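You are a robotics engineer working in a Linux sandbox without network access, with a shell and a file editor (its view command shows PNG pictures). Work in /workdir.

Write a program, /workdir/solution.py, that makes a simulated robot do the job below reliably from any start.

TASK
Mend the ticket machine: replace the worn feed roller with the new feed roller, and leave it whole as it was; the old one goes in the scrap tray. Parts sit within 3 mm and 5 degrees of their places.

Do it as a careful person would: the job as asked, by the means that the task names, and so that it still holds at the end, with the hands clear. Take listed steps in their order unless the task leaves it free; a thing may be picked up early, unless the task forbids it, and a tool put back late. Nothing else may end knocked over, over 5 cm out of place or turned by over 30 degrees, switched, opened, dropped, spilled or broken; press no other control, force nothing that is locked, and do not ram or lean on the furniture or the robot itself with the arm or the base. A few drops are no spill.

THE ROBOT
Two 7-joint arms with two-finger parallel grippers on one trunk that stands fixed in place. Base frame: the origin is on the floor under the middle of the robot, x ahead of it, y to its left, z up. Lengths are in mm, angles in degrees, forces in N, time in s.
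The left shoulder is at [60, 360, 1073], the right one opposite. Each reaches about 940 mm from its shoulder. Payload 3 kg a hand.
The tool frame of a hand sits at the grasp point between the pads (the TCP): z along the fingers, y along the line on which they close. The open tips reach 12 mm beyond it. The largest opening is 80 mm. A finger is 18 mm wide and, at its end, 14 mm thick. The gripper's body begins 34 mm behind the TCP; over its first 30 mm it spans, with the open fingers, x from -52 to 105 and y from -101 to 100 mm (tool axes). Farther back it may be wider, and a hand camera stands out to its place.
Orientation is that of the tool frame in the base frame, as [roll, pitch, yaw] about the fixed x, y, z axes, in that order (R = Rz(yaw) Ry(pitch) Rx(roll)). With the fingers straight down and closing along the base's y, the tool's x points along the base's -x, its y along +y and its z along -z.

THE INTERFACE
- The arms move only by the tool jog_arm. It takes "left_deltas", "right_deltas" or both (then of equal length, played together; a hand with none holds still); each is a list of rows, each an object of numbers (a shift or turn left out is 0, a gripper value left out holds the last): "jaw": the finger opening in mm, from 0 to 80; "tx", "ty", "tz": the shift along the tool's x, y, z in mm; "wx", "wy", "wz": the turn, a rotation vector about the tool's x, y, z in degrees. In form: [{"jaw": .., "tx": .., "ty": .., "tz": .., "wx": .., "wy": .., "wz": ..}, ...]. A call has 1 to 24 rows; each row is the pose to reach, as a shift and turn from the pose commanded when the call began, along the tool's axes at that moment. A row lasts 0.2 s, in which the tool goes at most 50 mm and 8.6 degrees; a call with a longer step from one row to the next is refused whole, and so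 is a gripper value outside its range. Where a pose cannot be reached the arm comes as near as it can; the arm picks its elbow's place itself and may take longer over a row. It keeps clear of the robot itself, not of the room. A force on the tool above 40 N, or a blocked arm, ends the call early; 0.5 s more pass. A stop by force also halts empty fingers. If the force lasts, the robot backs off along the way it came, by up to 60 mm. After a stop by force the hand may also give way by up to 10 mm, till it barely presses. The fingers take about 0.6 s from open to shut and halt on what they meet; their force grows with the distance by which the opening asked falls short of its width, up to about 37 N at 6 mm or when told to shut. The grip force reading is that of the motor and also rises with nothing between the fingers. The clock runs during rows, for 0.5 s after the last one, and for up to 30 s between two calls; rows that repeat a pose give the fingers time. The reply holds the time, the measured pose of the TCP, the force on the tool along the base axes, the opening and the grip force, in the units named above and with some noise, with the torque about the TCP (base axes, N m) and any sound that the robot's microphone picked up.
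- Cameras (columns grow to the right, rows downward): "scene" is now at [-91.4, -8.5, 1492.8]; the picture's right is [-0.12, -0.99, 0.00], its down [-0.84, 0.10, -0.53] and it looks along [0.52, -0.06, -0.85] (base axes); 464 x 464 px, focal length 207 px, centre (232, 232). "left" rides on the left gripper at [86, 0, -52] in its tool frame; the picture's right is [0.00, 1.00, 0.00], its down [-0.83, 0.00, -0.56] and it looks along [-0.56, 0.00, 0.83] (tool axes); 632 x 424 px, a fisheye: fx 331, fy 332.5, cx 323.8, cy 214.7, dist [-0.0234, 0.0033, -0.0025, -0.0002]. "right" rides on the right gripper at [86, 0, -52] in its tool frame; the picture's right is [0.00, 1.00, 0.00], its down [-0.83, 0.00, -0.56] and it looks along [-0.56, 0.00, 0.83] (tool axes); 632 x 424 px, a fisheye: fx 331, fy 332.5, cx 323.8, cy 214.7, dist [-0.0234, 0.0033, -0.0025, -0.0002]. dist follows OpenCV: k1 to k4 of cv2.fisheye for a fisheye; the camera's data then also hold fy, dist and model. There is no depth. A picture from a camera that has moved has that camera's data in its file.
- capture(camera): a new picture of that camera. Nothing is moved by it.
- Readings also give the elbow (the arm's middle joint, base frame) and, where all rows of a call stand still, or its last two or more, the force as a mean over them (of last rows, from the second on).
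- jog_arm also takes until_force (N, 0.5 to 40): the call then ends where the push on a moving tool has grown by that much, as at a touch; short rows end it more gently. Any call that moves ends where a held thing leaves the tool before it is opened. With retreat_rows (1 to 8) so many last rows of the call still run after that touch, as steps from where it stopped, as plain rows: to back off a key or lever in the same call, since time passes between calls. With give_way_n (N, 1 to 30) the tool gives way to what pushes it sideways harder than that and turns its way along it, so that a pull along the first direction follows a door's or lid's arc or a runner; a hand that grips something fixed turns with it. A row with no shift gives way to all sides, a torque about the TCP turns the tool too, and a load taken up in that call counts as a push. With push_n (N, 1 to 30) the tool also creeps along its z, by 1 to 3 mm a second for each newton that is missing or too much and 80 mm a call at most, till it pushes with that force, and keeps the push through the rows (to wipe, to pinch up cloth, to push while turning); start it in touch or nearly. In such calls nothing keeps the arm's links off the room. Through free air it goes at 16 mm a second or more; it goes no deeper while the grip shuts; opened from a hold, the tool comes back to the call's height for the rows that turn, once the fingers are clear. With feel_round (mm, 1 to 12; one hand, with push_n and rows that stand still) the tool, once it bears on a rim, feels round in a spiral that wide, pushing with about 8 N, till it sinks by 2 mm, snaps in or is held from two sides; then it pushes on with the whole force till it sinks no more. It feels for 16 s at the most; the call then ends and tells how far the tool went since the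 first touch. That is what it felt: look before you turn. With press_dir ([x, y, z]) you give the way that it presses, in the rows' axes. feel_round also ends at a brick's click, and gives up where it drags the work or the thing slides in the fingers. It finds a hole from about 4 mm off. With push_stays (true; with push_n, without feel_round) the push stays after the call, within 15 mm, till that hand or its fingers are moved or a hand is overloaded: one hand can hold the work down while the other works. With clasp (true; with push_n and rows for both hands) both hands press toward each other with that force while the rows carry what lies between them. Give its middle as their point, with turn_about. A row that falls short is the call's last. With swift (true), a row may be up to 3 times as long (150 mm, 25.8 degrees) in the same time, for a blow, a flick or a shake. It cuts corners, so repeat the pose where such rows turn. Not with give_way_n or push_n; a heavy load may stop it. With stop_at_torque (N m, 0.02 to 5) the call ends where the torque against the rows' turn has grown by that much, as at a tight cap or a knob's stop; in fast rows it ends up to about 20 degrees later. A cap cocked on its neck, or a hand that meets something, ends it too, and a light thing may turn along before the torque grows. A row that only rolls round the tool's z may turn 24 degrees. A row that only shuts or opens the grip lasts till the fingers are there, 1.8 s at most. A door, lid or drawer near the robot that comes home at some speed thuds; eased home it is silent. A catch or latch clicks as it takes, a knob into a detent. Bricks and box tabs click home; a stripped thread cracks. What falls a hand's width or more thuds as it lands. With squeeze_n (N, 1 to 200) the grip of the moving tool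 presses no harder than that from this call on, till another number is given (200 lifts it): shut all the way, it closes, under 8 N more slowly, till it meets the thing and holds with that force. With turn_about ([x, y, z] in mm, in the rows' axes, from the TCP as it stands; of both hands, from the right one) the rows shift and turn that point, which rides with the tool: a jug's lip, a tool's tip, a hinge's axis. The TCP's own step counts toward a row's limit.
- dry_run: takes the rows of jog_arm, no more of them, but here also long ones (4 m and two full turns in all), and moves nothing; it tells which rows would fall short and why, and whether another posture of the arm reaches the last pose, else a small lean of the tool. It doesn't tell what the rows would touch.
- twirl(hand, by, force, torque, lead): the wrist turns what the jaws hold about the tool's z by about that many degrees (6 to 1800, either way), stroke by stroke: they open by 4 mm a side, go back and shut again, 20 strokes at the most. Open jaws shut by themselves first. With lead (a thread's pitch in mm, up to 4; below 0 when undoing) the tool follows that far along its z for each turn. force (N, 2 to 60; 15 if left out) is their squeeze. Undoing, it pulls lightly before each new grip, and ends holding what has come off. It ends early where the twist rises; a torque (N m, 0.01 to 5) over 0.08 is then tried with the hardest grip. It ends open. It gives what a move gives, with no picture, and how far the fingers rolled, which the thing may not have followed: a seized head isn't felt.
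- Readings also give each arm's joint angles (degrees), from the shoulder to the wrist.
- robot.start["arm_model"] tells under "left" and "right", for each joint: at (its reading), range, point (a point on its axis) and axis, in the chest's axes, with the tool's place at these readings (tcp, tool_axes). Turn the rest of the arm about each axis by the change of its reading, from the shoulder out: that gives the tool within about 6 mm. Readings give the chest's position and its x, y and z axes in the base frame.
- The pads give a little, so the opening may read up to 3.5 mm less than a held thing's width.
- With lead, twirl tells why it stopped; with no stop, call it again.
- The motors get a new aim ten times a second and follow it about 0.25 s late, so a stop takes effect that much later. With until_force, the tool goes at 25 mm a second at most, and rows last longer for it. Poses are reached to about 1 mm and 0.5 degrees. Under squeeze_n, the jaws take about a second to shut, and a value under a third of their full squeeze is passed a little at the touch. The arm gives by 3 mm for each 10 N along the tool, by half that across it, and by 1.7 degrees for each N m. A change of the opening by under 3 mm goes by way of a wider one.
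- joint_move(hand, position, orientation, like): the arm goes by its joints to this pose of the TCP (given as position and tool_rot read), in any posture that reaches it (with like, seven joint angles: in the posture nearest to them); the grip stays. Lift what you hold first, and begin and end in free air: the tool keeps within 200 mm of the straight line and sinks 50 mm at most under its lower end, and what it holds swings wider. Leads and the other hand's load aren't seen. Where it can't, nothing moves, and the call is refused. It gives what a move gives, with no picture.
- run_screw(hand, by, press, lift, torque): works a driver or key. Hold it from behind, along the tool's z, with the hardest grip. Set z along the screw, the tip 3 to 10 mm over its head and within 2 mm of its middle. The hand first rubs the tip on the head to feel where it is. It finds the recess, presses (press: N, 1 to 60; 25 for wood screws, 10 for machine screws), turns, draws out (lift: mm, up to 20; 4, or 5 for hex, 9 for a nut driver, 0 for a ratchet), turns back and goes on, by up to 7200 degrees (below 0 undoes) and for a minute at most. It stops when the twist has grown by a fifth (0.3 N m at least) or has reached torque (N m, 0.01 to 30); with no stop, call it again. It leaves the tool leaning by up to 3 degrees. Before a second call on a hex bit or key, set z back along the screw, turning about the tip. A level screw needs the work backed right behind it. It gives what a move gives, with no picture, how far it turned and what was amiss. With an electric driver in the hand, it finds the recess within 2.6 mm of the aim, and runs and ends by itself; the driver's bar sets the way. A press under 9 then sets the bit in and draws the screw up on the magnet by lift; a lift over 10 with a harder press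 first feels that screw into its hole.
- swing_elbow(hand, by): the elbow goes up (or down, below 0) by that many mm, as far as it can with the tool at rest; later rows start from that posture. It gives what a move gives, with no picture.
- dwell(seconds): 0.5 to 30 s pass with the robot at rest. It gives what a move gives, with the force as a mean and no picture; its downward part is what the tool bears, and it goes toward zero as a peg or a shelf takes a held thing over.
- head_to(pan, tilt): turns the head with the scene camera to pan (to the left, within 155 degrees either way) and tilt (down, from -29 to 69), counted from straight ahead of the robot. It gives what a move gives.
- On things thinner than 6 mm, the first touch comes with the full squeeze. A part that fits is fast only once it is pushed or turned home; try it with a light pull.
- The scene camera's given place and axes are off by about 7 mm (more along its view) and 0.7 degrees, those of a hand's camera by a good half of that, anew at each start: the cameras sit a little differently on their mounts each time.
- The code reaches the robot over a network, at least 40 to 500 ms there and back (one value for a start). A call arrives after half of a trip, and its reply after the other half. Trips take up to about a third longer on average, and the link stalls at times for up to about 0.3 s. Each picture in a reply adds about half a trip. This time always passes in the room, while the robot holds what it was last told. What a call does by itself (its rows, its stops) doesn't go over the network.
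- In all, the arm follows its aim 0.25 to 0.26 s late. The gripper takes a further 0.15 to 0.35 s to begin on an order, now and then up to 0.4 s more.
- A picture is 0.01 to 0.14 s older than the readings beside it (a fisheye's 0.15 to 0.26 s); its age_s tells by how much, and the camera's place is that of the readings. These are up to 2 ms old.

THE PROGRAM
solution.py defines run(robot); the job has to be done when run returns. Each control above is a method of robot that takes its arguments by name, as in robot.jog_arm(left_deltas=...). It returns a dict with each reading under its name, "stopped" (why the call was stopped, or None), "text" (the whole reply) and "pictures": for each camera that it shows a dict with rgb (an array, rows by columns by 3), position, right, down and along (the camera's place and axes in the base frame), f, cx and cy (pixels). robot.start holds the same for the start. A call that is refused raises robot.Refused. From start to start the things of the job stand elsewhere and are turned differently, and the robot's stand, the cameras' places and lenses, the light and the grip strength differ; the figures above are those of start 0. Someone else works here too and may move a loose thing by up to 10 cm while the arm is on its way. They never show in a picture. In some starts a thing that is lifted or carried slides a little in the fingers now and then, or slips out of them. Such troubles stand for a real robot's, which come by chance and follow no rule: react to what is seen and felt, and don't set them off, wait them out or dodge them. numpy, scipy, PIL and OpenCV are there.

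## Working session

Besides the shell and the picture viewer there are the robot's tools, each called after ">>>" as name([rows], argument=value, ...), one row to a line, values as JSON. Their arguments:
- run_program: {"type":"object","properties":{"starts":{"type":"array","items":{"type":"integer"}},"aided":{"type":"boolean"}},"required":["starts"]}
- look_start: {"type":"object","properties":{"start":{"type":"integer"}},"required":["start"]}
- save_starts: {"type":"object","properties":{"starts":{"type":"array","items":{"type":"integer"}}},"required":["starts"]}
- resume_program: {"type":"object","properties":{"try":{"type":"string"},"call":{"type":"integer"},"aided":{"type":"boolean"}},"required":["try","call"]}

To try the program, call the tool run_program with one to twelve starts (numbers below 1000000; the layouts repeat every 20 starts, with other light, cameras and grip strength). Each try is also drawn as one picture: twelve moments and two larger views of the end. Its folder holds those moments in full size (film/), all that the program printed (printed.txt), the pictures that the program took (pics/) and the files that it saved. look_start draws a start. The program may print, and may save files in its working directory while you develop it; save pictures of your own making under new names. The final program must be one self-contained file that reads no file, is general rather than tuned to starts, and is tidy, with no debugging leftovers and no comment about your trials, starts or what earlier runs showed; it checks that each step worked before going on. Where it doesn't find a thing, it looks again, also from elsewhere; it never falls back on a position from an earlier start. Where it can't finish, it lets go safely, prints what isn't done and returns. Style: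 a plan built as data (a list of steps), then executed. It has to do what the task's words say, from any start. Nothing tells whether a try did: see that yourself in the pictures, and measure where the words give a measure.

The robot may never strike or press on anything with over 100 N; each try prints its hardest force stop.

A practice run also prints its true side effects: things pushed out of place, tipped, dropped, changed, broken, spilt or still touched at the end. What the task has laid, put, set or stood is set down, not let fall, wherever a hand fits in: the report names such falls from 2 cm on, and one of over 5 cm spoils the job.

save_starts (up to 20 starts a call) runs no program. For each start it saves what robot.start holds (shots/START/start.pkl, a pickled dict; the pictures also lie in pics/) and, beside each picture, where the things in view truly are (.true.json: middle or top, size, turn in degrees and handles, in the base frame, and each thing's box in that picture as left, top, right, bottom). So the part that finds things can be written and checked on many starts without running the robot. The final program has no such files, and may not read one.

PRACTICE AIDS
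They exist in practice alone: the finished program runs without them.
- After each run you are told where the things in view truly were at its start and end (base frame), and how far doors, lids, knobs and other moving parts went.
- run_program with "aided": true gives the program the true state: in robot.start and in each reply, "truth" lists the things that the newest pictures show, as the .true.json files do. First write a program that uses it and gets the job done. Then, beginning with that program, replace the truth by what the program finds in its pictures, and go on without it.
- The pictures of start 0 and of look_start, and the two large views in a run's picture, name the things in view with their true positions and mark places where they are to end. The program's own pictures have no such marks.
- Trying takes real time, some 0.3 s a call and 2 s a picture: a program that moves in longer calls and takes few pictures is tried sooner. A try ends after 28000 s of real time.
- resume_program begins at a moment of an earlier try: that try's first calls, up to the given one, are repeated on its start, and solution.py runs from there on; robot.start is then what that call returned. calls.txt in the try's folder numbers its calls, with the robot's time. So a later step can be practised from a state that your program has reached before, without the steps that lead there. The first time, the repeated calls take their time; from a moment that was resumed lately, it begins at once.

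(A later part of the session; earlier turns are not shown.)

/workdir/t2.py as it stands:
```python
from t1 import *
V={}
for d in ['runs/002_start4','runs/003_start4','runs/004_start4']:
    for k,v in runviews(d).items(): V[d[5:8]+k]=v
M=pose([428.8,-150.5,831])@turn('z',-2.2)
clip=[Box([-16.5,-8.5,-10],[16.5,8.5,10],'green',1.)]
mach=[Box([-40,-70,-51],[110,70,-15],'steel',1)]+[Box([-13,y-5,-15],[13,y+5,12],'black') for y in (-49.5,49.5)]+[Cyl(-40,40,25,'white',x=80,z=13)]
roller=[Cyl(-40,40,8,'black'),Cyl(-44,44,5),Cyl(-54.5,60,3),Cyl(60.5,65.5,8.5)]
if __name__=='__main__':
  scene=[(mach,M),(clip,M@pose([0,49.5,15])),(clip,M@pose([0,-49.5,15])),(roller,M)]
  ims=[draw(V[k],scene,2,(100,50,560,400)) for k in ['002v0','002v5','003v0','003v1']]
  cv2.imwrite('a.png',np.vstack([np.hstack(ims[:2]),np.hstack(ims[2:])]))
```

```bash
cd /workdir; ls; cat src/a_shapes.py
```

```text
a.png
b.png
c.png
crop.py
dev.py
e1.py
e2.py
e3.py
e4.py
e5.py
e6.py
e7.py
lib.py
lib2.py
m0.png
m1.png
mk.sh
mont.py
p4.pkl
pics
runs
shots
solution.py
src
start0
t1.py
t2.py
t3.py
t4.py
t5.py
t6.py
tab.py
vis.py
"""Mends the ticket machine: clips off, worn roller to the scrap tray, new roller in, clips on.

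The left hand does the work. Things are found by their colours in the pictures and measured by
fitting the outlines of their shapes. Lengths are in mm, angles in degrees, poses 4 x 4 matrices.
"""
import itertools
import pickle, os  #DBG

import cv2
import numpy as np
from numpy.linalg import inv, norm
from scipy.ndimage import gaussian_filter1d, map_coordinates
from scipy.spatial.transform import Rotation
np.set_printoptions(precision=2, suppress=True, linewidth=200)  #DBG
def log(*a):  #DBG
    with open('log.txt', 'a') as f: print(*a, file=f)  #DBG


# ---------------------------------------------------------------- poses

def pose(place=(0, 0, 0), axes=np.eye(3)):
    result = np.eye(4)
    result[:3, :3], result[:3, 3] = axes, place
    return result


def shift(x=0, y=0, z=0):
    return pose((x, y, z))


def turn(axis, angle):
    return pose(axes=Rotation.from_euler(axis, angle, degrees=True).as_matrix())


def from_vector(vector):
    """The pose of a shift and a rotation vector."""
    return pose(vector[:3], Rotation.from_rotvec(vector[3:], degrees=True).as_matrix())


def to_vector(frame):
    return np.r_[frame[:3, 3], Rotation.from_matrix(frame[:3, :3]).as_rotvec(degrees=True)]


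def apply(frame, points):
    return np.asarray(points, float) @ frame[:3, :3].T + frame[:3, 3]


def unit(vectors):
    return vectors / np.maximum(norm(vectors, axis=-1, keepdims=True), 1e-9)


def heading(frame):
    """The turn about the vertical, told by where the frame's y points."""
    return np.degrees(np.arctan2(-frame[0, 1], frame[1, 1]))


def wrap(angle):
    return (angle + 180) % 360 - 180


def level(frame, height=None):
    """The upright pose at the frame's place and heading."""
    x, y, z = frame[:3, 3]
    return shift(x, y, z if height is None else height) @ turn('z', heading(frame))


# ---------------------------------------------------------------- solids
# A solid with a "look" has an outline that can be fitted; one without only hides and obstructs.

class Box:
    def __init__(self, low, high, look=None, bevel=0.0):
        self.low, self.high = np.array(low, float), np.array(high, float)
        self.look, self.bevel = look, bevel

    def moved(self, *by):
        return Box(self.low + by, self.high + by, self.look, self.bevel)

    def distance(self, points):
        out = np.maximum(self.low - points, points - self.high)
        return norm(np.maximum(out, 0), axis=-1) + np.minimum(out.max(-1), 0)

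    def skin(self, spacing=5.0):
        axes = [np.linspace(a, b, int((b - a) / spacing) + 2) for a, b in zip(self.low, self.high)]
        points = np.stack(np.meshgrid(*axes), -1).reshape(-1, 3)
        return points[self.distance(points) > -1e-6]

    def hit(self, eye, rays):
        """How far each ray goes till it meets the solid."""
        inset = 0.4 * self.bevel + 0.05
        a, b = (self.low + inset - eye) / rays, (self.high - inset - eye) / rays
        enter, leave = np.minimum(a, b).max(-1), np.maximum(a, b).min(-1)
        return np.where((enter < leave) & (leave > 0), enter, np.inf)

    def outline(self, eye):
        """Points on the outline as seen from the eye, and their outward normals."""
        middle, half = (self.low + self.high) / 2, (self.high - self.low) / 2 - self.bevel
        points, normals = [np.zeros((0, 3))], [np.zeros((0, 3))]
        for k, a, b in itertools.product(range(3), (-1, 1), (-1, 1)):
            i, j = (k + 1) % 3, (k + 2) % 3
            edge, normal = middle.copy(), np.zeros(3)
            edge[[i, j]] += a * half[i], b * half[j]
            sight = eye - edge
            if (a * sight[i] > 0) == (b * sight[j] > 0) or half[k] < 1.5:
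                continue
            normal[[i, j]] = sight[j], -sight[i]
            normal = unit(normal) * np.sign(a * normal[i] + b * normal[j])
            along = np.linspace(-1, 1, int(np.clip(half[k] * 1.2, 4, 24))) * (half[k] - 1)
            points.append(edge + self.bevel * normal + np.outer(along, np.eye(3)[k]))
            normals.append(np.tile(normal, (len(along), 1)))
        return np.vstack(points), np.vstack(normals)


class Cylinder:
    """A cylinder along y."""

    def __init__(self, start, end, radius, look=None, x=0, z=0):
        self.start, self.end, self.radius, self.look = start, end, radius, look
        self.centre = np.array([x, 0, z], float)

    @staticmethod
    def ring(angles):
        return np.c_[np.cos(angles), np.zeros(len(angles)), np.sin(angles)]

    def distance(self, points):
        x, y, z = np.moveaxis(points - self.centre, -1, 0)
        out = np.stack([np.hypot(x, z) - self.radius, np.maximum(self.start - y, y - self.end)], -1)
        return norm(np.maximum(out, 0), axis=-1) + np.minimum(out.max(-1), 0)

    def skin(self, spacing=5.0):
        ring = self.centre + self.radius * self.ring(np.arange(12) * np.pi / 6)
        count = int((self.end - self.start) / spacing) + 2
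        return np.vstack([ring + (0, y, 0) for y in np.linspace(self.start, self.end, count)])

    def hit(self, eye, rays):
        x, y, z = eye - self.centre
        flat = rays[:, 0] ** 2 + rays[:, 2] ** 2
        nearest = -(x * rays[:, 0] + z * rays[:, 2]) / flat
        depth = nearest ** 2 - (x * x + z * z - (self.radius - 0.05) ** 2) / flat
        half = np.sqrt(np.maximum(depth, 0))
        a, b = (self.start + 0.05 - y) / rays[:, 1], (self.end - 0.05 - y) / rays[:, 1]
        enter = np.maximum(nearest - half, np.minimum(a, b))
        leave = np.minimum(nearest + half, np.maximum(a, b))
        return np.where((enter < leave) & (leave > 0), enter, np.inf)

    def outline(self, eye):
        eye, axis = eye - self.centre, np.array([0.0, 1, 0])
        facing = np.arctan2(eye[2], eye[0])
        seen = np.arccos(min(self.radius / np.hypot(eye[0], eye[2]), 1))
        along = np.linspace(self.start + 1.2, self.end - 1.2, int(np.clip((self.end - self.start) / 2, 3, 40)))
        points, normals = [], []
        for angle in (facing - seen, facing + seen):
            out = self.ring(np.full(len(along), angle))
            points.append(self.radius * out + np.outer(along, axis))
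            normals.append(out)
        spread = np.linspace(-0.85, 0.85, 14)
        for y, side in ((self.start, -1), (self.end, 1)):
            end_seen = side * (eye[1] - y) > 0
            out = self.ring(facing + (np.pi + spread * (np.pi - seen) if end_seen else spread * seen))
            rim = self.radius * out + y * axis
            normal = unit(np.cross(np.cross(out, axis), eye - rim))
            points.append(rim)
            normals.append(normal * np.sign(np.sum(normal * (out + side * axis), 1))[:, None])
        return np.vstack(points) + self.centre, np.vstack(normals)


def cast(eye, rays, scene):
    """The distance to, and the solid of, each ray's first hit in a list of (solids, pose)."""
    nearest, struck = np.full(len(rays), np.inf), np.full(len(rays), None)
    for solids, frame in scene:
        local_eye, local_rays = apply(inv(frame), eye), rays @ frame[:3, :3] + 1e-9
        for solid in solids:
            reach = solid.hit(local_eye, local_rays)
            struck[reach < nearest] = solid
            nearest = np.minimum(nearest, reach)
    return nearest, struck


def clearance(points, scene):
    return min(solid.distance(local).min() for solids, frame in scene
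               for local in [apply(inv(frame), points)] for solid in solids)


def skin(solids):
    return np.vstack([solid.skin() for solid in solids])


# ---------------------------------------------------------------- the things
# The machine's origin is the middle of its roller: x runs to its back, y to its gears.
# A roller's gear is at +y. A clip is open toward -z. The tray's origin is under its middle.

AXLE_HEIGHT = 51.0      # of the machine's roller over the desk
DECK, POST_TOP, POST_Y = -11.0, 11.0, 49.5
SEATS = {'gear side': shift(0, POST_Y, 15), 'far side': shift(0, -POST_Y, 15)}
POST = [Box((-12.8, -4.8, DECK), (-3.6, 4.8, 10.8), 'black'), Box((3.6, -4.8, DECK), (12.8, 4.8, 10.8), 'black'),
        Box((-4, -4.8, DECK), (4, 4.8, -3), 'black')]
MACHINE = [Box((-40, -70, DECK - 2.5), (110, 70, DECK), 'steel', 1.2),
           Box((-39.5, -69.5, -AXLE_HEIGHT), (109.5, 69.5, DECK - 2.5)),
           Cylinder(-40, 40, 25, x=82, z=13),                                               # paper roll
           Box((60, 41, DECK), (104, 44, 24)), Box((60, -44, DECK), (104, -41, 24)),        # its cheeks
           Cylinder(38, 59, 8.5, x=31, z=-3), Cylinder(60, 65, 8, x=15.5, z=-2),            # motor, drive gear
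           *(part.moved(0, y, 0) for y in (POST_Y, -POST_Y) for part in POST)]
CLIP_SIZE = np.array([16.4, 8.4, 10.0])
CLIP = [Box(-CLIP_SIZE, CLIP_SIZE, 'green', 1.6)]
SPINDLE = [Cylinder(39, 43.2, 5, 'white'), Cylinder(-43.2, -39, 5, 'white'), Cylinder(-55, 60, 3),
           Cylinder(60, 65, 7.7, 'white')]
ROLLER_RADIUS = 8.4
NEW_ROLLER = [Cylinder(-38.8, 38.8, ROLLER_RADIUS, 'rubber'), *SPINDLE]
WORN_ROLLER = [Cylinder(-38.8, 38.8, 8.0, 'any'), *SPINDLE]
CRADLE_HEIGHT = 19.0    # of the new roller over the desk
CRADLE = [Box((-14, -55, -CRADLE_HEIGHT), (14, 55, -16)),
          *(Box((x, y, -16), (x + 10, y + 8, 4)) for x in (-14, 4) for y in (-53.5, 45.5))]
TRAY_FLOOR = 4.0
TRAY_OUTLINE = [Box((-32.3, -79.3, 2), (32.3, 79.3, 22.5), 'red', 2.0)]
TRAY = [Box((-33, -80, 0), (33, 80, TRAY_FLOOR)),
        *(Box((x, -80, 0), (x + 3, 80, 22)) for x in (-33, 30)),
        *(Box((-33, y, 0), (33, y + 3, 22)) for y in (-80, 77))]

DOWN = turn('y', 180)   # the tool with its fingers down and its camera toward the robot
CAMERA = pose((86.4, 0, -52.3), [[0, -0.827, -0.5622], [1, 0, 0], [0, -0.5622, 0.827]])


def hand_solids(gap):
    """The gripper in the tool frame: finger tips, finger roots, body, rear block and camera."""
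    g = gap / 2
    return [Box((-9, g, -10), (9, g + 14, 12)), Box((-9, -g - 14, -10), (9, -g, 12)),
            Box((-11, g + 3, -34), (11, g + 26, -12)), Box((-11, -g - 26, -34), (11, -g - 3, -12)),
            Box((-22, -101, -90), (22, 101, -34)), Box((-52, -17, -80), (-22, 17, -45))]


CAMERA_BODY = Box((72, -14, -78), (105, 14, -40))
```

```bash
cd /workdir; cat src/b_vision.py; cat dev.py; cat t6.py
```

```text
# ---------------------------------------------------------------- pictures

def ramp(values, low, high):
    return np.clip((values - low) / (high - low), 0, 1)


class View:
    """A picture with its camera. A hand's picture also knows the tool's pose and the fingers' gap."""

    def __init__(self, picture, gap=None, offset=(0, 0, 0), mount=np.eye(4)):
        self.rgb = picture['rgb'].astype(np.float32)
        axes = np.array([picture['right'], picture['down'], picture['along']], float).T
        self.given = pose(np.subtract(picture['position'], offset), Rotation.from_matrix(axes).as_matrix())
        self.focal = np.array([picture['f'], picture.get('fy', picture['f'])])
        self.centre, self.dist = np.array([picture['cx'], picture['cy']]), picture.get('dist')
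        self.mount, self.tool = mount, self.given @ inv(CAMERA)
        self.hand = [] if gap is None else [(hand_solids(gap), self.tool)]
        r, g, b = np.moveaxis(cv2.GaussianBlur(self.rgb, (0, 0), 0.6), -1, 0)
        total = r + g + b + 20
        green = ramp((g - r) / total, 0.05, 0.11) * ramp((g - b) / total, -0.01, 0.03)
        red = ramp((r - 2 * g + b) / total, 0.1, 0.2)
        wood = ramp((g - b) / total, 0.07, 0.14) * ramp((r - g) / total, 0, 0.04) * (1 - red)
        grey = 1 - ramp(np.hypot(r - g, g - b) / total, 0.08, 0.13)
        light = ramp(np.log(total / np.percentile(total, 90)), -0.95, -0.35)
        self.cues = {'green': green, 'red': red, 'wood': wood, 'grey': grey, 'pale': grey * light,
                     'dark': grey * (1 - light), 'tan': grey * light * ramp((r - b) / total, 0, 0.04)}

    @property
    def frame(self):
        return self.given @ self.mount

    @property
    def eye(self):
        return self.frame[:3, 3]

    def project(self, points, mount=None):
        local = apply(inv(self.frame if mount is None else self.given @ mount), points)
        if self.dist is None:
            return local[:, :2] / np.maximum(local[:, 2:], 1e-6) * self.focal + self.centre
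        radius = np.maximum(norm(local[:, :2], axis=1), 1e-9)
        angle = np.arctan2(radius, local[:, 2])
        bent = angle * np.polyval([*self.dist[::-1], 1], angle ** 2)
        return local[:, :2] * (bent / radius)[:, None] * self.focal + self.centre

    def contains(self, pixels, margin=3):
        height, width = self.rgb.shape[:2]
        inside = np.all((pixels > margin) & (pixels < (width - margin, height - margin)), axis=1)
        return inside & (norm(pixels - self.centre, axis=1) < 0.52 * width)

    def sample(self, image, pixels):
        return map_coordinates(image, [pixels[..., 1], pixels[..., 0]], order=1, mode='nearest')

    def hidden(self, points, scene=()):
        """Which points lie out of the picture, or behind the hand or the scene's solids."""
        reach, _ = cast(self.eye, unit(points - self.eye), [*self.hand, *scene])
        return (reach < norm(points - self.eye, axis=1) - 0.5) | ~self.contains(self.project(points))

    def edges(self, pixels, normals, look, reach):
        """How far along each normal an edge of that look lies, and how strong it is."""
        steps = np.arange(-reach - 2, reach + 2.01, 0.5)
        line = pixels[:, None] + steps[:, None] * normals[:, None]
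        across = (normals[:, ::-1] * (-1, 1))[:, None]
        colours = np.stack([np.mean([self.sample(self.rgb[..., c], line + k * across) for k in (-1, 0, 1)], 0)
                            for c in range(3)], -1)
        fall = -2 * gaussian_filter1d(colours, 1.5, axis=1, order=1, mode='nearest')
        slope = norm(fall, axis=-1) if look == 'any' else fall @ LOOKS[look]
        near = slope * np.exp(-0.5 * (steps / (0.9 * reach)) ** 2)
        rows, peak = np.arange(len(pixels)), np.argmax(near[:, 3:-3], axis=1) + 3
        for _ in range(2):
            peak += np.argmax([slope[rows, peak + k] for k in (-1, 0, 1)], axis=0) - 1
        a, b, c = (slope[rows, peak + k] for k in (-1, 0, 1))
        found = steps[peak] + 0.25 * np.clip((a - c) / np.minimum(a - 2 * b + c, -1e-6), -1, 1)
        return found, np.where((b >= a) & (b >= c), b, 0)


# The mix of red, green and blue that falls off from a solid to what lies around it.
LOOKS = {'green': (-0.8, 1, -0.2), 'red': (0.6, -1.2, 0.6), 'steel': (-1, 0, 1), 'white': (0, 0, 1),
         'black': (-0.33, -0.33, -0.33), 'rubber': (-0.8, -0.2, 0)}


# ---------------------------------------------------------------- finding things
# A pattern lists (cue, weight, height, rectangles); a rectangle is (x0, x1, y0, y1) in the thing's frame.

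def mirrored(x0, x1, y0, y1):
    return [(x0, x1, y0, y1), (-x1, -x0, y0, y1)]


def machine_pattern(seats):
    pattern = [('pale', 0.3, DECK, [(-38, -16, -68, 68), (16, 50, -68, 34)]),
               ('pale', -0.3, DECK, [(-54, -44, -68, 68), (-38, 50, 74, 84), (-38, 50, -84, -74)]),
               ('pale', 0.1, 36, [(68, 96, -38, 38)])]
    for name, seat in SEATS.items():
        y = seat[1, 3]
        pattern.append(('green', 0.3, 20, [(-15, 15, y - 7, y + 7)]) if name in seats
                       else ('dark', 0.3, 3, [(-12, 12, y - 4, y + 4)]))
    return pattern


def roller_pattern(cue):
    return [(cue, 0.7, 0, [(-6, 6, -36, 36)]), (cue, -0.7, 0, mirrored(10, 15, -36, 36)),
            ('pale', 0.15, 0, [(-6, 6, 60, 65)]), ('pale', 0.15, 0, [(-4, 4, 39, 44), (-4, 4, -44, -39)]),
            (cue, -0.3, 0, mirrored(5, 9, 45, 58) + mirrored(5, 9, -58, -45))]


TRAY_PATTERN = [('red', 1, 18, [(-30, 30, -77, 77)]),
                ('red', -1, 18, mirrored(38, 46, -77, 77) + [(-30, 30, 85, 93), (-30, 30, -93, -85)])]
CLIP_PATTERN = [('green', 1, 0, [(-15, 15, -7, 7)]),
                ('green', -0.5, 0, mirrored(24, 30, -10, 10) + [(-15, 15, 18, 24), (-15, 15, -24, -18)])]


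def plan_grid(centre, radius, height, cell):
    steps = np.arange(-radius, radius + cell / 2, cell)
    x, y = np.meshgrid(centre[0] + steps, centre[1] + steps, indexing='ij')
    return np.stack([x, y, np.full_like(x, height)], -1)


def flatten(view, cue, grid, scene=()):
    """A cue as it would lie on a grid of points; nothing where they can't be seen."""
    points = grid.reshape(-1, 3)
    values = view.sample(view.cues[cue], view.project(points)) * ~view.hidden(points, scene)
    return values.reshape(grid.shape[:2]).astype(np.float32)


def search(view, pattern, centre, radius, yaws, scene=(), cell=2.0):
    """The best score of a pattern, and its pose, on the level of the centre and within a radius."""
    extent = int(max(np.hypot(max(map(abs, r[:2])), max(map(abs, r[2:])))
                     for *_, rectangles in pattern for r in rectangles) / cell) + 1
    grids = [plan_grid(centre, radius + extent * cell, centre[2] + height, cell) for _, _, height, _ in pattern]
    maps = [flatten(view, cue, grid, scene) for (cue, *_), grid in zip(pattern, grids)]
    offsets = plan_grid((0, 0), extent * cell, 0, cell)
    best = (-np.inf, None)
    for yaw in yaws:
        x, y, _ = np.moveaxis(apply(turn('z', -yaw), offsets), -1, 0)
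        score = 0
        for (_, weight, _, rectangles), image in zip(pattern, maps):
            mask = sum(ramp(np.minimum(x - x0, x1 - x), -cell / 2, cell / 2)
                       * ramp(np.minimum(y - y0, y1 - y), -cell / 2, cell / 2) for x0, x1, y0, y1 in rectangles)
            score = score + weight * cv2.matchTemplate(image, np.float32(mask / mask.sum()), cv2.TM_CCORR)
        i, j = np.unravel_index(np.argmax(score), score.shape)
        if score[i, j] > best[0]:
            best = (score[i, j], shift(*grids[0][i + extent, j + extent, :2], centre[2]) @ turn('z', yaw))
    return best


def match_outline(view, solids, frame, others, reach):
    """The outline's points that should show, with the edge found near each: its place, normal and strength."""
    scene, eye, matches = [(solids, frame), *others, *view.hand], view.eye, []
    for solid in solids:
        if solid.look is None:
            continue
        points, normals = solid.outline(apply(inv(frame), eye))
        world, outward = apply(frame, points), normals @ frame[:3, :3].T
        pixels, distance = view.project(world), norm(world - eye, axis=1)
        shown = view.contains(pixels, reach) & (cast(eye, unit(world - 0.9 * outward - eye), scene)[1] == solid)
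        for step in (0.3, 1.2):
            behind, what = cast(eye, unit(world + step * outward - eye), scene)
            shown &= (behind > distance - 2) & np.array([getattr(s, 'look', None) != solid.look for s in what], bool)
        if shown.any():
            across = unit(view.project(world + 0.1 * outward) - pixels)[shown]
            found, strength = view.edges(pixels[shown], across, solid.look, reach)
            trust = (strength > 2) * (0.3 if solid.look == 'steel' else 1.0)
            matches.append(np.c_[points[shown], pixels[shown] + found[:, None] * across, across, trust])
    return np.vstack(matches) if matches else np.zeros((0, 8))


def fit(views, solids, guess, spread, others=(), reaches=(8, 4, 2, 2), calibrate=False):
    """Fits a thing's outline to the views, from a guess with the given spread along and about its axes.

    Returns its pose and the share of its outline that lies on edges. With calibrate, the hand camera's
    place on its mount is fitted too, and left in the views.
    """
    spread = np.r_[spread, np.array([4, 4, 4, 0.5, 0.5, 0.5]) * calibrate]
    free, mount = np.flatnonzero(spread), views[0].mount
    state, share = np.zeros(12), 0.0

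    def misses(values):
        frame, moved = guess @ from_vector(values[:6]), mount @ from_vector(values[6:])
        return np.concatenate([np.sum((view.project(apply(frame, m[:, :3]), moved) - m[:, 3:5]) * m[:, 5:7], 1)
                               for view, m in zip(views, matches)])

    for reach in reaches:
        matches = [match_outline(view, solids, guess @ from_vector(state[:6]), others, reach) for view in views]
        trust = np.concatenate([m[:, 7] for m in matches])
        if np.count_nonzero(trust) < 12:
            return guess, 0.0
        miss = misses(state)
        slopes = np.stack([(misses(state + 1e-3 * np.eye(12)[k]) - miss) / 1e-3 for k in free], 1)
        stiffness, step = 1 / spread[free] ** 2, np.zeros(len(free))
        for scale in np.geomspace(reach, max(reach / 5, 0.5), 10):
            weights = trust / (1 + ((miss + slopes @ step) / scale) ** 2)
            step = -np.linalg.solve(slopes.T @ (slopes * weights[:, None]) + np.diag(stiffness),
                                    slopes.T @ (weights * miss) + stiffness * state[free])
        state[free] += step
        share = np.mean((trust > 0) & (np.abs(miss + slopes @ step) < 1.3))
        for view in views:
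            view.mount = mount @ from_vector(state[6:])
    return guess @ from_vector(state[:6]), share
import json,glob,sys,time
exec(open('/workdir/src/a_shapes.py').read()+open('/workdir/src/b_vision.py').read())
def ld(f,mount=np.eye(4)):
    r=pickle.load(open(f,'rb')); p=r['pictures']['left']
    v=View(p,r['left_finger_gap'],r.get('offset',(0,0,0)),r.get('mount',mount)); v.r=r; return v
def truth(r,name): return [t for t in r['truth'] if name in t['name']]
def draw(v,scene,sc=2,box=None):
    im=(255*(v.rgb[:,:,::-1]/255.)**0.6).astype(np.uint8); im=cv2.resize(im,None,fx=sc,fy=sc,interpolation=cv2.INTER_CUBIC)
    for k,(solids,T) in enumerate(scene):
        m=match_outline(v,solids,T,scene[:k]+scene[k+1:],2)
        for u,w,t in zip(v.project(apply(T,m[:,:3])),m[:,3:5],m[:,7]):
            cv2.circle(im,tuple(np.round(((u+.5)*sc-.5)*16).astype(int)),18,(0,255,255) if t>0 and norm(u-w)<1.3 else (0,0,255),-1,cv2.LINE_AA,4)
    if box: im=im[box[1]*sc:box[3]*sc,box[0]*sc:box[2]*sc]
    return im
def grid(ims,cols,out='a.png'):
    while len(ims)%cols: ims.append(ims[0]*0)
    cv2.imwrite(out,np.vstack([np.hstack(ims[i:i+cols]) for i in range(0,len(ims),cols)]))
def ph(T): return np.r_[T[:3,3],heading(T)].round(1)
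from dev import *
for i in range(20):
    r=pickle.load(open(f'shots/{i}/start.pkl','rb')); v=View(r['pictures']['scene']); t0=time.time()
    T={t['name']:t for t in json.load(open(f'shots/{i}/pics/000_scene.true.json'))['things']}
    t=T['ticket machine']; M=pose(t['centre'][:2]+[831])@turn('z',t['yaw']+90)@shift(-35)
    s,P=search(v,machine_pattern(SEATS),(480,0,831),400,range(-30,31,10),cell=4)
    print(i,round(s,2),ph(inv(M)@P),round(time.time()-t0,1))
for i in [0,1,2,3,5,8,9,12,16,17,18,19]:
    V=[ld(f'runs/008_start{i}/w{k}.pkl') for k in range(5)]; r=V[0].r; t0=time.time()
    t=truth(r,'ticket machine')[0]; M=pose(t['centre'][:2]+[831])@turn('z',t['yaw']+90)@shift(-35)
    s,P=search(V[0],machine_pattern(SEATS),M[:3,3]+[30,-20,0],100,range(-30,31,4))
    full=MACHINE+[CLIP[0].moved(*s_[:3,3]) for s_ in SEATS.values()]
    F,q=fit(V[:4],full,P,(8,8,8,0,0,5),[(WORN_ROLLER,P)],(14,8,4,2,2),True)
    off=np.mean([v.tool[:3,3]-v.r['left_position'] for v in V],0); V[4].mount=V[0].mount
    print(i,round(s,2),ph(inv(M)@P),'fit',round(q,2),ph(F)-np.r_[off,0]-ph(M),to_vector(V[0].mount),'off',off,round(time.time()-t0,1))
    s0,P0=search(V[0],machine_pattern([]),M[:3,3]+[30,-20,0],100,range(-30,31,4))
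    s1,P1=search(V[0],roller_pattern('dark'),M[:3,3]+[30,100,-32],200,range(0,360,5))
    N,q1=fit([V[0],V[1]],NEW_ROLLER,P1,(5,5,3,2,0,3),[(full,F),(CRADLE,P1)])
    s2,P2=search(V[4],TRAY_PATTERN,M[:3,3]+[30,200,-51],200,range(-90,90,5))
    Tr,q2=fit([V[0],V[4]],TRAY_OUTLINE,P2,(5,5,0,0,0,4))
    s3,P3=search(V[0],roller_pattern('tan'),M[:3,3]+[30,100,0],200,range(0,360,5))
    tt=truth(r,'scrap tray')[0]
    print('    bare',round(s0,2),ph(inv(M)@P0),'new',round(s1,2),round(q1,2),ph(N@shift(0,5))-np.r_[off+truth(r,'new feed')[0]['centre'],90],'tray',round(s2,2),round(q2,2),ph(Tr)[:2]-off[:2]-tt['centre'][:2],round(wrap(2*(heading(Tr)-tt['yaw']))/2,1),'worn',round(s3,2),ph(inv(M)@P3),round(time.time()-t0,1))
    pickle.dump((V[0].mount,F,N,Tr),open(f'runs/008_start{i}/fit.pk','wb'))
```

```bash
cd /workdir; cat lib2.py; cat e7.py; cat t5.py; cat mont.py crop.py
```

```text
import numpy as np, cv2, pickle
from scipy.spatial.transform import Rotation as Rot
def pose(p=(0,0,0),R=None):
    T=np.eye(4); T[:3,3]=p
    if R is not None: T[:3,:3]=R
    return T
def turn(axis,deg): return pose(R=Rot.from_euler(axis,deg,degrees=True).as_matrix())
inv=np.linalg.inv
DOWN=turn('y',180)
def vec(T): return np.r_[T[:3,3],Rot.from_matrix(T[:3,:3]).as_rotvec(degrees=True)]
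np.set_printoptions(precision=2,suppress=True,linewidth=200)
class Hand:
    def __init__(s,robot,side): s.r=robot; s.side=side; s.last=robot.start
    @property
    def T(s): return pose(s.last[s.side+'_position'],Rot.from_euler('xyz',s.last[s.side+'_tool_rot'],degrees=True).as_matrix())
    def rows(s,vs,jaw=None,**kw):
        rows=[dict(zip(['tx','ty','tz','wx','wy','wz'],map(float,v))) for v in vs]
        if jaw is not None:
            for r in rows: r['jaw']=float(jaw)
        s.last=s.r.jog_arm(**{s.side+'_deltas':rows},**kw); return s.last
    def go(s,T,jaw=None,step=45,hold=0,**kw):
        while True:
            v=vec(inv(s.T)@T); n=int(max(1,np.ceil(np.linalg.norm(v[:3])/step),np.ceil(np.linalg.norm(v[3:])/8)))
            m=min(n,24-hold)
            s.rows([v*i/n for i in list(range(1,m+1))+[m]*hold],jaw,**kw)
            if m==n or s.last['stopped']: return s.last
    def rel(s,d,n=1,hold=0,jaw=None,**kw):
        v=np.r_[s.T[:3,:3].T@np.array(d,float),0,0,0]
        return s.rows([v*i/n for i in list(range(1,n+1))+[n]*hold],jaw,**kw)
    def rep(s,tag='',ref=None):
        l=s.last; h=s.side
        print(tag,'t',l['time'],vec(s.T@DOWN) if ref is None else np.r_[ref[:3,:3]@(inv(ref)@s.T)[:3,3],vec(inv(ref)@s.T)[3:]],'F',l.get(h+'_mean force',l[h+'_force']),'T',l[h+'_torque'],'gap',l[h+'_finger_gap'],l[h+'_grip_force'],'stop',l['stopped'],{k:v for k,v in l.items() if not k.startswith(('left','right','chest','head','text','time','stopped','pictures','truth'))})
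    def cap(s,name):
        r=s.r.capture(camera=s.side); q=dict(s.last); q.update(r); pickle.dump(q,open(name+'.pkl','wb')); return q
def things(r,name): return [t for t in r['truth'] if name in t['name']]
CAMERA=pose([86.4,0,-52.3],[[0,-.827,-.5622],[1,0,0],[0,-.5622,.827]])
def eye(target,yaw,pitch,dist):
    return pose(target)@turn('z',yaw)@turn('y',pitch-55.8)@DOWN@pose(R=CAMERA[:3,:3])@pose([0,0,-dist])@inv(CAMERA)
def run(robot):
    L=Hand(robot,'left'); R=Hand(robot,'right')
    R.go(pose([400,-520,1150])@DOWN)
    t=things(robot.start,'ticket machine')[0]; y=t['yaw']+90
    M=pose(t['centre'][:2]+[831])@turn('z',y)@pose([-35,0,0]); c=M[:3,3]
    for i,T in enumerate([eye(c+[20,110,-51],0,90,340),eye(c,y,90,190),eye(c,y,40,200),eye(c,y-90,60,190),eye(c+[20,260,-51],0,90,300)]):
        L.go(T,hold=1); L.rep('w%d'%i); L.cap('w%d'%i)
from t2 import *
import json
# constant offset between the camera's given place and the tool's reading
A=[];B=[]
for k,v in V.items():
    if k in('004u0','004u1'): continue
    A.append(np.c_[np.eye(3),v.tool[:3,:3]]); B.append(v.given[:3,3]-v.tool[:3,3])
x,*_=np.linalg.lstsq(np.vstack(A),np.concatenate(B),rcond=None); print(x.round(2),(np.vstack(A)@x-np.concatenate(B)).std())
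print(Rot.from_matrix([ (inv(v.tool)@v.given)[:3,:3] for v in V.values()]).mean().as_matrix().round(4))
def sdf(so,P):
    if isinstance(so,Box): q=np.maximum(so.lo-P,P-so.hi)
    else: q=np.c_[np.hypot(P[:,0]-so.c[0],P[:,2]-so.c[2])-so.r,np.maximum(so.y0-P[:,1],P[:,1]-so.y1)]
def skin(b,step=5):
    g=np.meshgrid(*[np.linspace(l,h,int((h-l)/step)+2) for l,h in zip(b.lo,b.hi)]); P=np.stack(g,-1).reshape(-1,3)
    return P[sdf(b,P)>-1e-6]
g=13
H=np.vstack([skin(b) for b in [Box([-9,g,-10],[9,g+14,12]),Box([-9,-g-14,-10],[9,-g,12]),Box([-11,g,-34],[11,g+26,-16]),Box([-11,-g-26,-34],[11,-g,-16]),Box([-22,-101,-70],[22,101,-34]),Box([-52,-17,-70],[-22,17,-45]),Box([72,-14,-70],[105,14,-40])]])
print(len(H))
mach=[Box([-40,-70,-51],[110,70,-11])]+[Box([-13,y-5,-11],[13,y+5,11]) for y in (-49.5,49.5)]+[Cyl(-40,40,25,x=82,z=13),Cyl(38,59,8.5,x=31,z=-3),Cyl(60,65,8,x=15.5,z=-2),Box([60,41,-11],[104,44,24])]
for i in range(20):
    T={t['name']:t for t in json.load(open(f'shots/{i}/pics/000_scene.true.json'))['things']}
    t=T['ticket machine']; M=pose(t['centre'][:2]+[831])@turn('z',t['yaw']+90)@pose([-35,0,0])
    N=pose(T['new feed roller']['centre'])@turn('z',90)@pose([0,-5,0])
    t=T['scrap tray']; Tr=pose(t['centre'][:2]+[780])@turn('z',t['yaw'])
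    sc=[(mach,M),([Box([-33,-80,0],[33,80,22])],Tr),([Box([-2000,-2000,0],[2000,2000,780])],np.eye(4)),([Box([-14,-54,-19],[14,54,-16]),Box([-14,45,-19],[14,54,4]),Box([-14,-54,-19],[14,-45,4])],N)]
    res=[]
    for s in (-20,-10,0,10,20,28):
        for a in range(-3,25,3):
            G=N@pose([0,s,0])@turn('y',a)@turn('z',-90)@turn('y',180)@pose([0,0,-5]); W=apply(G,H)
            res.append((round(min(sdf(so,apply(inv(T_),W)).min() for sos,T_ in sc for so in sos),1),s,a))
    res.sort(reverse=True); print(i,(inv(M)@N)[:3,3].round(),res[:3],'s=0:',[r for r in res if r[1]==0][0])
import sys,cv2,numpy as np,pickle
def load(f):
    if f.endswith('.pkl'):
        r=pickle.load(open(f,'rb')); r=r.get('pictures',{'a':r}); return list(r.values())[0]['rgb'][:,:,::-1]
    return cv2.imread(f)
out,cols,sc=sys.argv[1],int(sys.argv[2]),float(sys.argv[3])
ims=[]
for f in sys.argv[4:]:
    im=load(f); im=(255*(im/255.)**0.7).astype(np.uint8)
    im=cv2.resize(im,None,fx=sc,fy=sc,interpolation=cv2.INTER_CUBIC)
    cv2.putText(im,f[-28:],(5,15),0,0.5,(0,255,255),1); ims.append(im)
h=max(i.shape[0] for i in ims); w=max(i.shape[1] for i in ims)
ims=[cv2.copyMakeBorder(i,0,h-i.shape[0],0,w-i.shape[1],0) for i in ims]
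while len(ims)%cols: ims.append(ims[0]*0)
cv2.imwrite(out,np.vstack([np.hstack(ims[i:i+cols]) for i in range(0,len(ims),cols)]))
import sys,cv2,numpy as np,pickle
def load(f):
    if f.endswith('.pkl'):
        r=pickle.load(open(f,'rb')); r=r.get('pictures',{'a':r}); return list(r.values())[0]['rgb'][:,:,::-1]
    return cv2.imread(f)
out,cols,sc,half=sys.argv[1],int(sys.argv[2]),float(sys.argv[3]),int(sys.argv[4])
ims=[]
for a in sys.argv[5:]:
    f,*c=a.split(':'); x,y=(map(int,c) if c else (324,215))
    im=cv2.copyMakeBorder(load(f),half,half,half,half,0)[y:y+2*half,x:x+2*half]; im=(255*(im/255.)**0.6).astype(np.uint8)
    im=cv2.resize(im,None,fx=sc,fy=sc,interpolation=cv2.INTER_CUBIC)
    cv2.putText(im,f[-28:],(5,15),0,0.5,(0,255,255),1); ims.append(im)
while len(ims)%cols: ims.append(ims[0]*0)
cv2.imwrite(out,np.vstack([np.hstack(ims[i:i+cols]) for i in range(0,len(ims),cols)]))
```

```bash
cd /workdir; python mont.py a.png 2 1.2 runs/008_start0/w0.pkl runs/008_start0/w1.pkl runs/008_start0/w2.pkl runs/008_start0/w3.pkl runs/008_start0/w4.pkl start0/pics/000_scene.png; cat shots/0/pics/000_scene.true.json | head -c 3000; cat runs/008_start0/calls.txt | head -20
```

```text
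{"time_s": 0.0, "things": [{"name": "ticket machine", "centre": [386.0, -154.0, 824.0], "size": [140.0, 150.0, 89.0], "yaw": -97.0, "tilt": 0, "foot_top_z": [780.0, 869.0], "box": [238, 199, 275, 239]}, {"name": "new feed roller", "centre": [412.0, -46.0, 799.0], "size": [17.0, 17.0, 120.0], "yaw": -90.0, "tilt": 90, "foot_top_z": [788.0, 809.0], "box": [225, 207, 231, 232]}, {"name": "bearing clip", "centre": [358.0, -100.0, 846.0], "size": [17.0, 33.0, 20.0], "yaw": -97.0, "tilt": 0, "foot_top_z": [836.0, 856.0], "box": [241, 217, 246, 227]}, {"name": "bearing clip", "centre": [345.0, -199.0, 846.0], "size": [17.0, 33.0, 20.0], "yaw": -97.0, "tilt": 0, "foot_top_z": [836.0, 856.0], "box": [267, 217, 273, 227]}, {"name": "worn feed roller", "centre": [352.0, -144.0, 831.0], "size": [17.0, 17.0, 120.0], "yaw": -7.0, "tilt": 90, "foot_top_z": [821.0, 841.0], "box": [239, 222, 267, 226]}, {"name": "kiosk scrap", "top": [389.0, 51.0, 784.0], "size": [60.0, 154.0], "yaw": -62.0}, {"name": "rubber stamp", "centre": [660.0, -410.0, 909.0], "size": [62.0, 32.0, 78.0], "yaw": -80.0, "tilt": 0, "foot_top_z": [870.0, 948.0], "handles": [[660.0, -410.0, 931.0]], "box": [294, 142, 310, 161]}, {"name": "ink pad", "centre": [680.0, -550.0, 878.0], "size": [110.0, 144.0, 16.0], "yaw": -90.0, "tilt": 0, "foot_top_z": [870.0, 886.0], "box": [314, 141, 349, 164]}, {"name": "parcel scale tare button", "centre": [576.0, -200.0, 844.0], "handles": [[576.0, -200.0, 846.0]], "moves": "slides", "axis": [0.51, 0.0, -0.86], "now": -0.0, "shut_open": [0.0, 2.0]}, {"name": "parcel scale", "centre": [695.0, -140.0, 970.0], "size": [240.0, 310.0, 380.0], "yaw": -90.0, "tilt": 0, "foot_top_z": [780.0, 1160.0], "box": [215, 66, 271, 197]}, {"name": "scrap tray", "centre": [389.0, 51.0, 791.0], "size":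 [66.0, 160.0, 22.0], "yaw": -62.0, "tilt": 0, "foot_top_z": [780.0, 802.0], "box": [188, 209, 222, 245]}, {"name": "marker pen", "centre": [600.0, -720.0, 879.0], "size": [135.0, 20.0, 18.0], "yaw": -20.0, "tilt": 0, "foot_top_z": [870.0, 888.0], "box": [370, 148, 378, 171]}, {"name": "stapler arm", "centre": [920.0, -472.0, 911.0], "handles": [[910.0, -432.0, 926.0]], "moves": "turns", "axis": [-0.97, -0.26, 0.0], "pivot": [935.0, -527.0, 894.0], "now": -0.0, "shut_open": [0.0, 9.0], "box": [287, 113, 299, 122]}, {"name": "stapler", "centre": [920.0, -470.0, 886.0], "size": [150.0, 38.0, 32.0], "yaw": -75.0, "tilt": 0, "foot_top_z": [870.0, 902.0], "box": [285, 121, 300, 129]}, {"name": "top supply unit drawer", "centre": [762.0, -610.0, 744.0], "handles": [[530.0, -610.0, 761.0]], "moves": "slides", "axis": [-1.0, 0.0, 0.0], "now": 0.0, "shut_open": [0.0, 445.0], "box": [277, 174, 405, 201]}]}1 1.6 s jog_arm
2 3.4 s jog_arm
3 3.5 s capture
4 5.2 s jog_arm
5 5.3 s capture
6 7.5 s jog_arm
7 7.6 s capture
8 10.9 s jog_arm
9 11.2 s capture
10 14.6 s jog_arm
11 14.7 s capture
```

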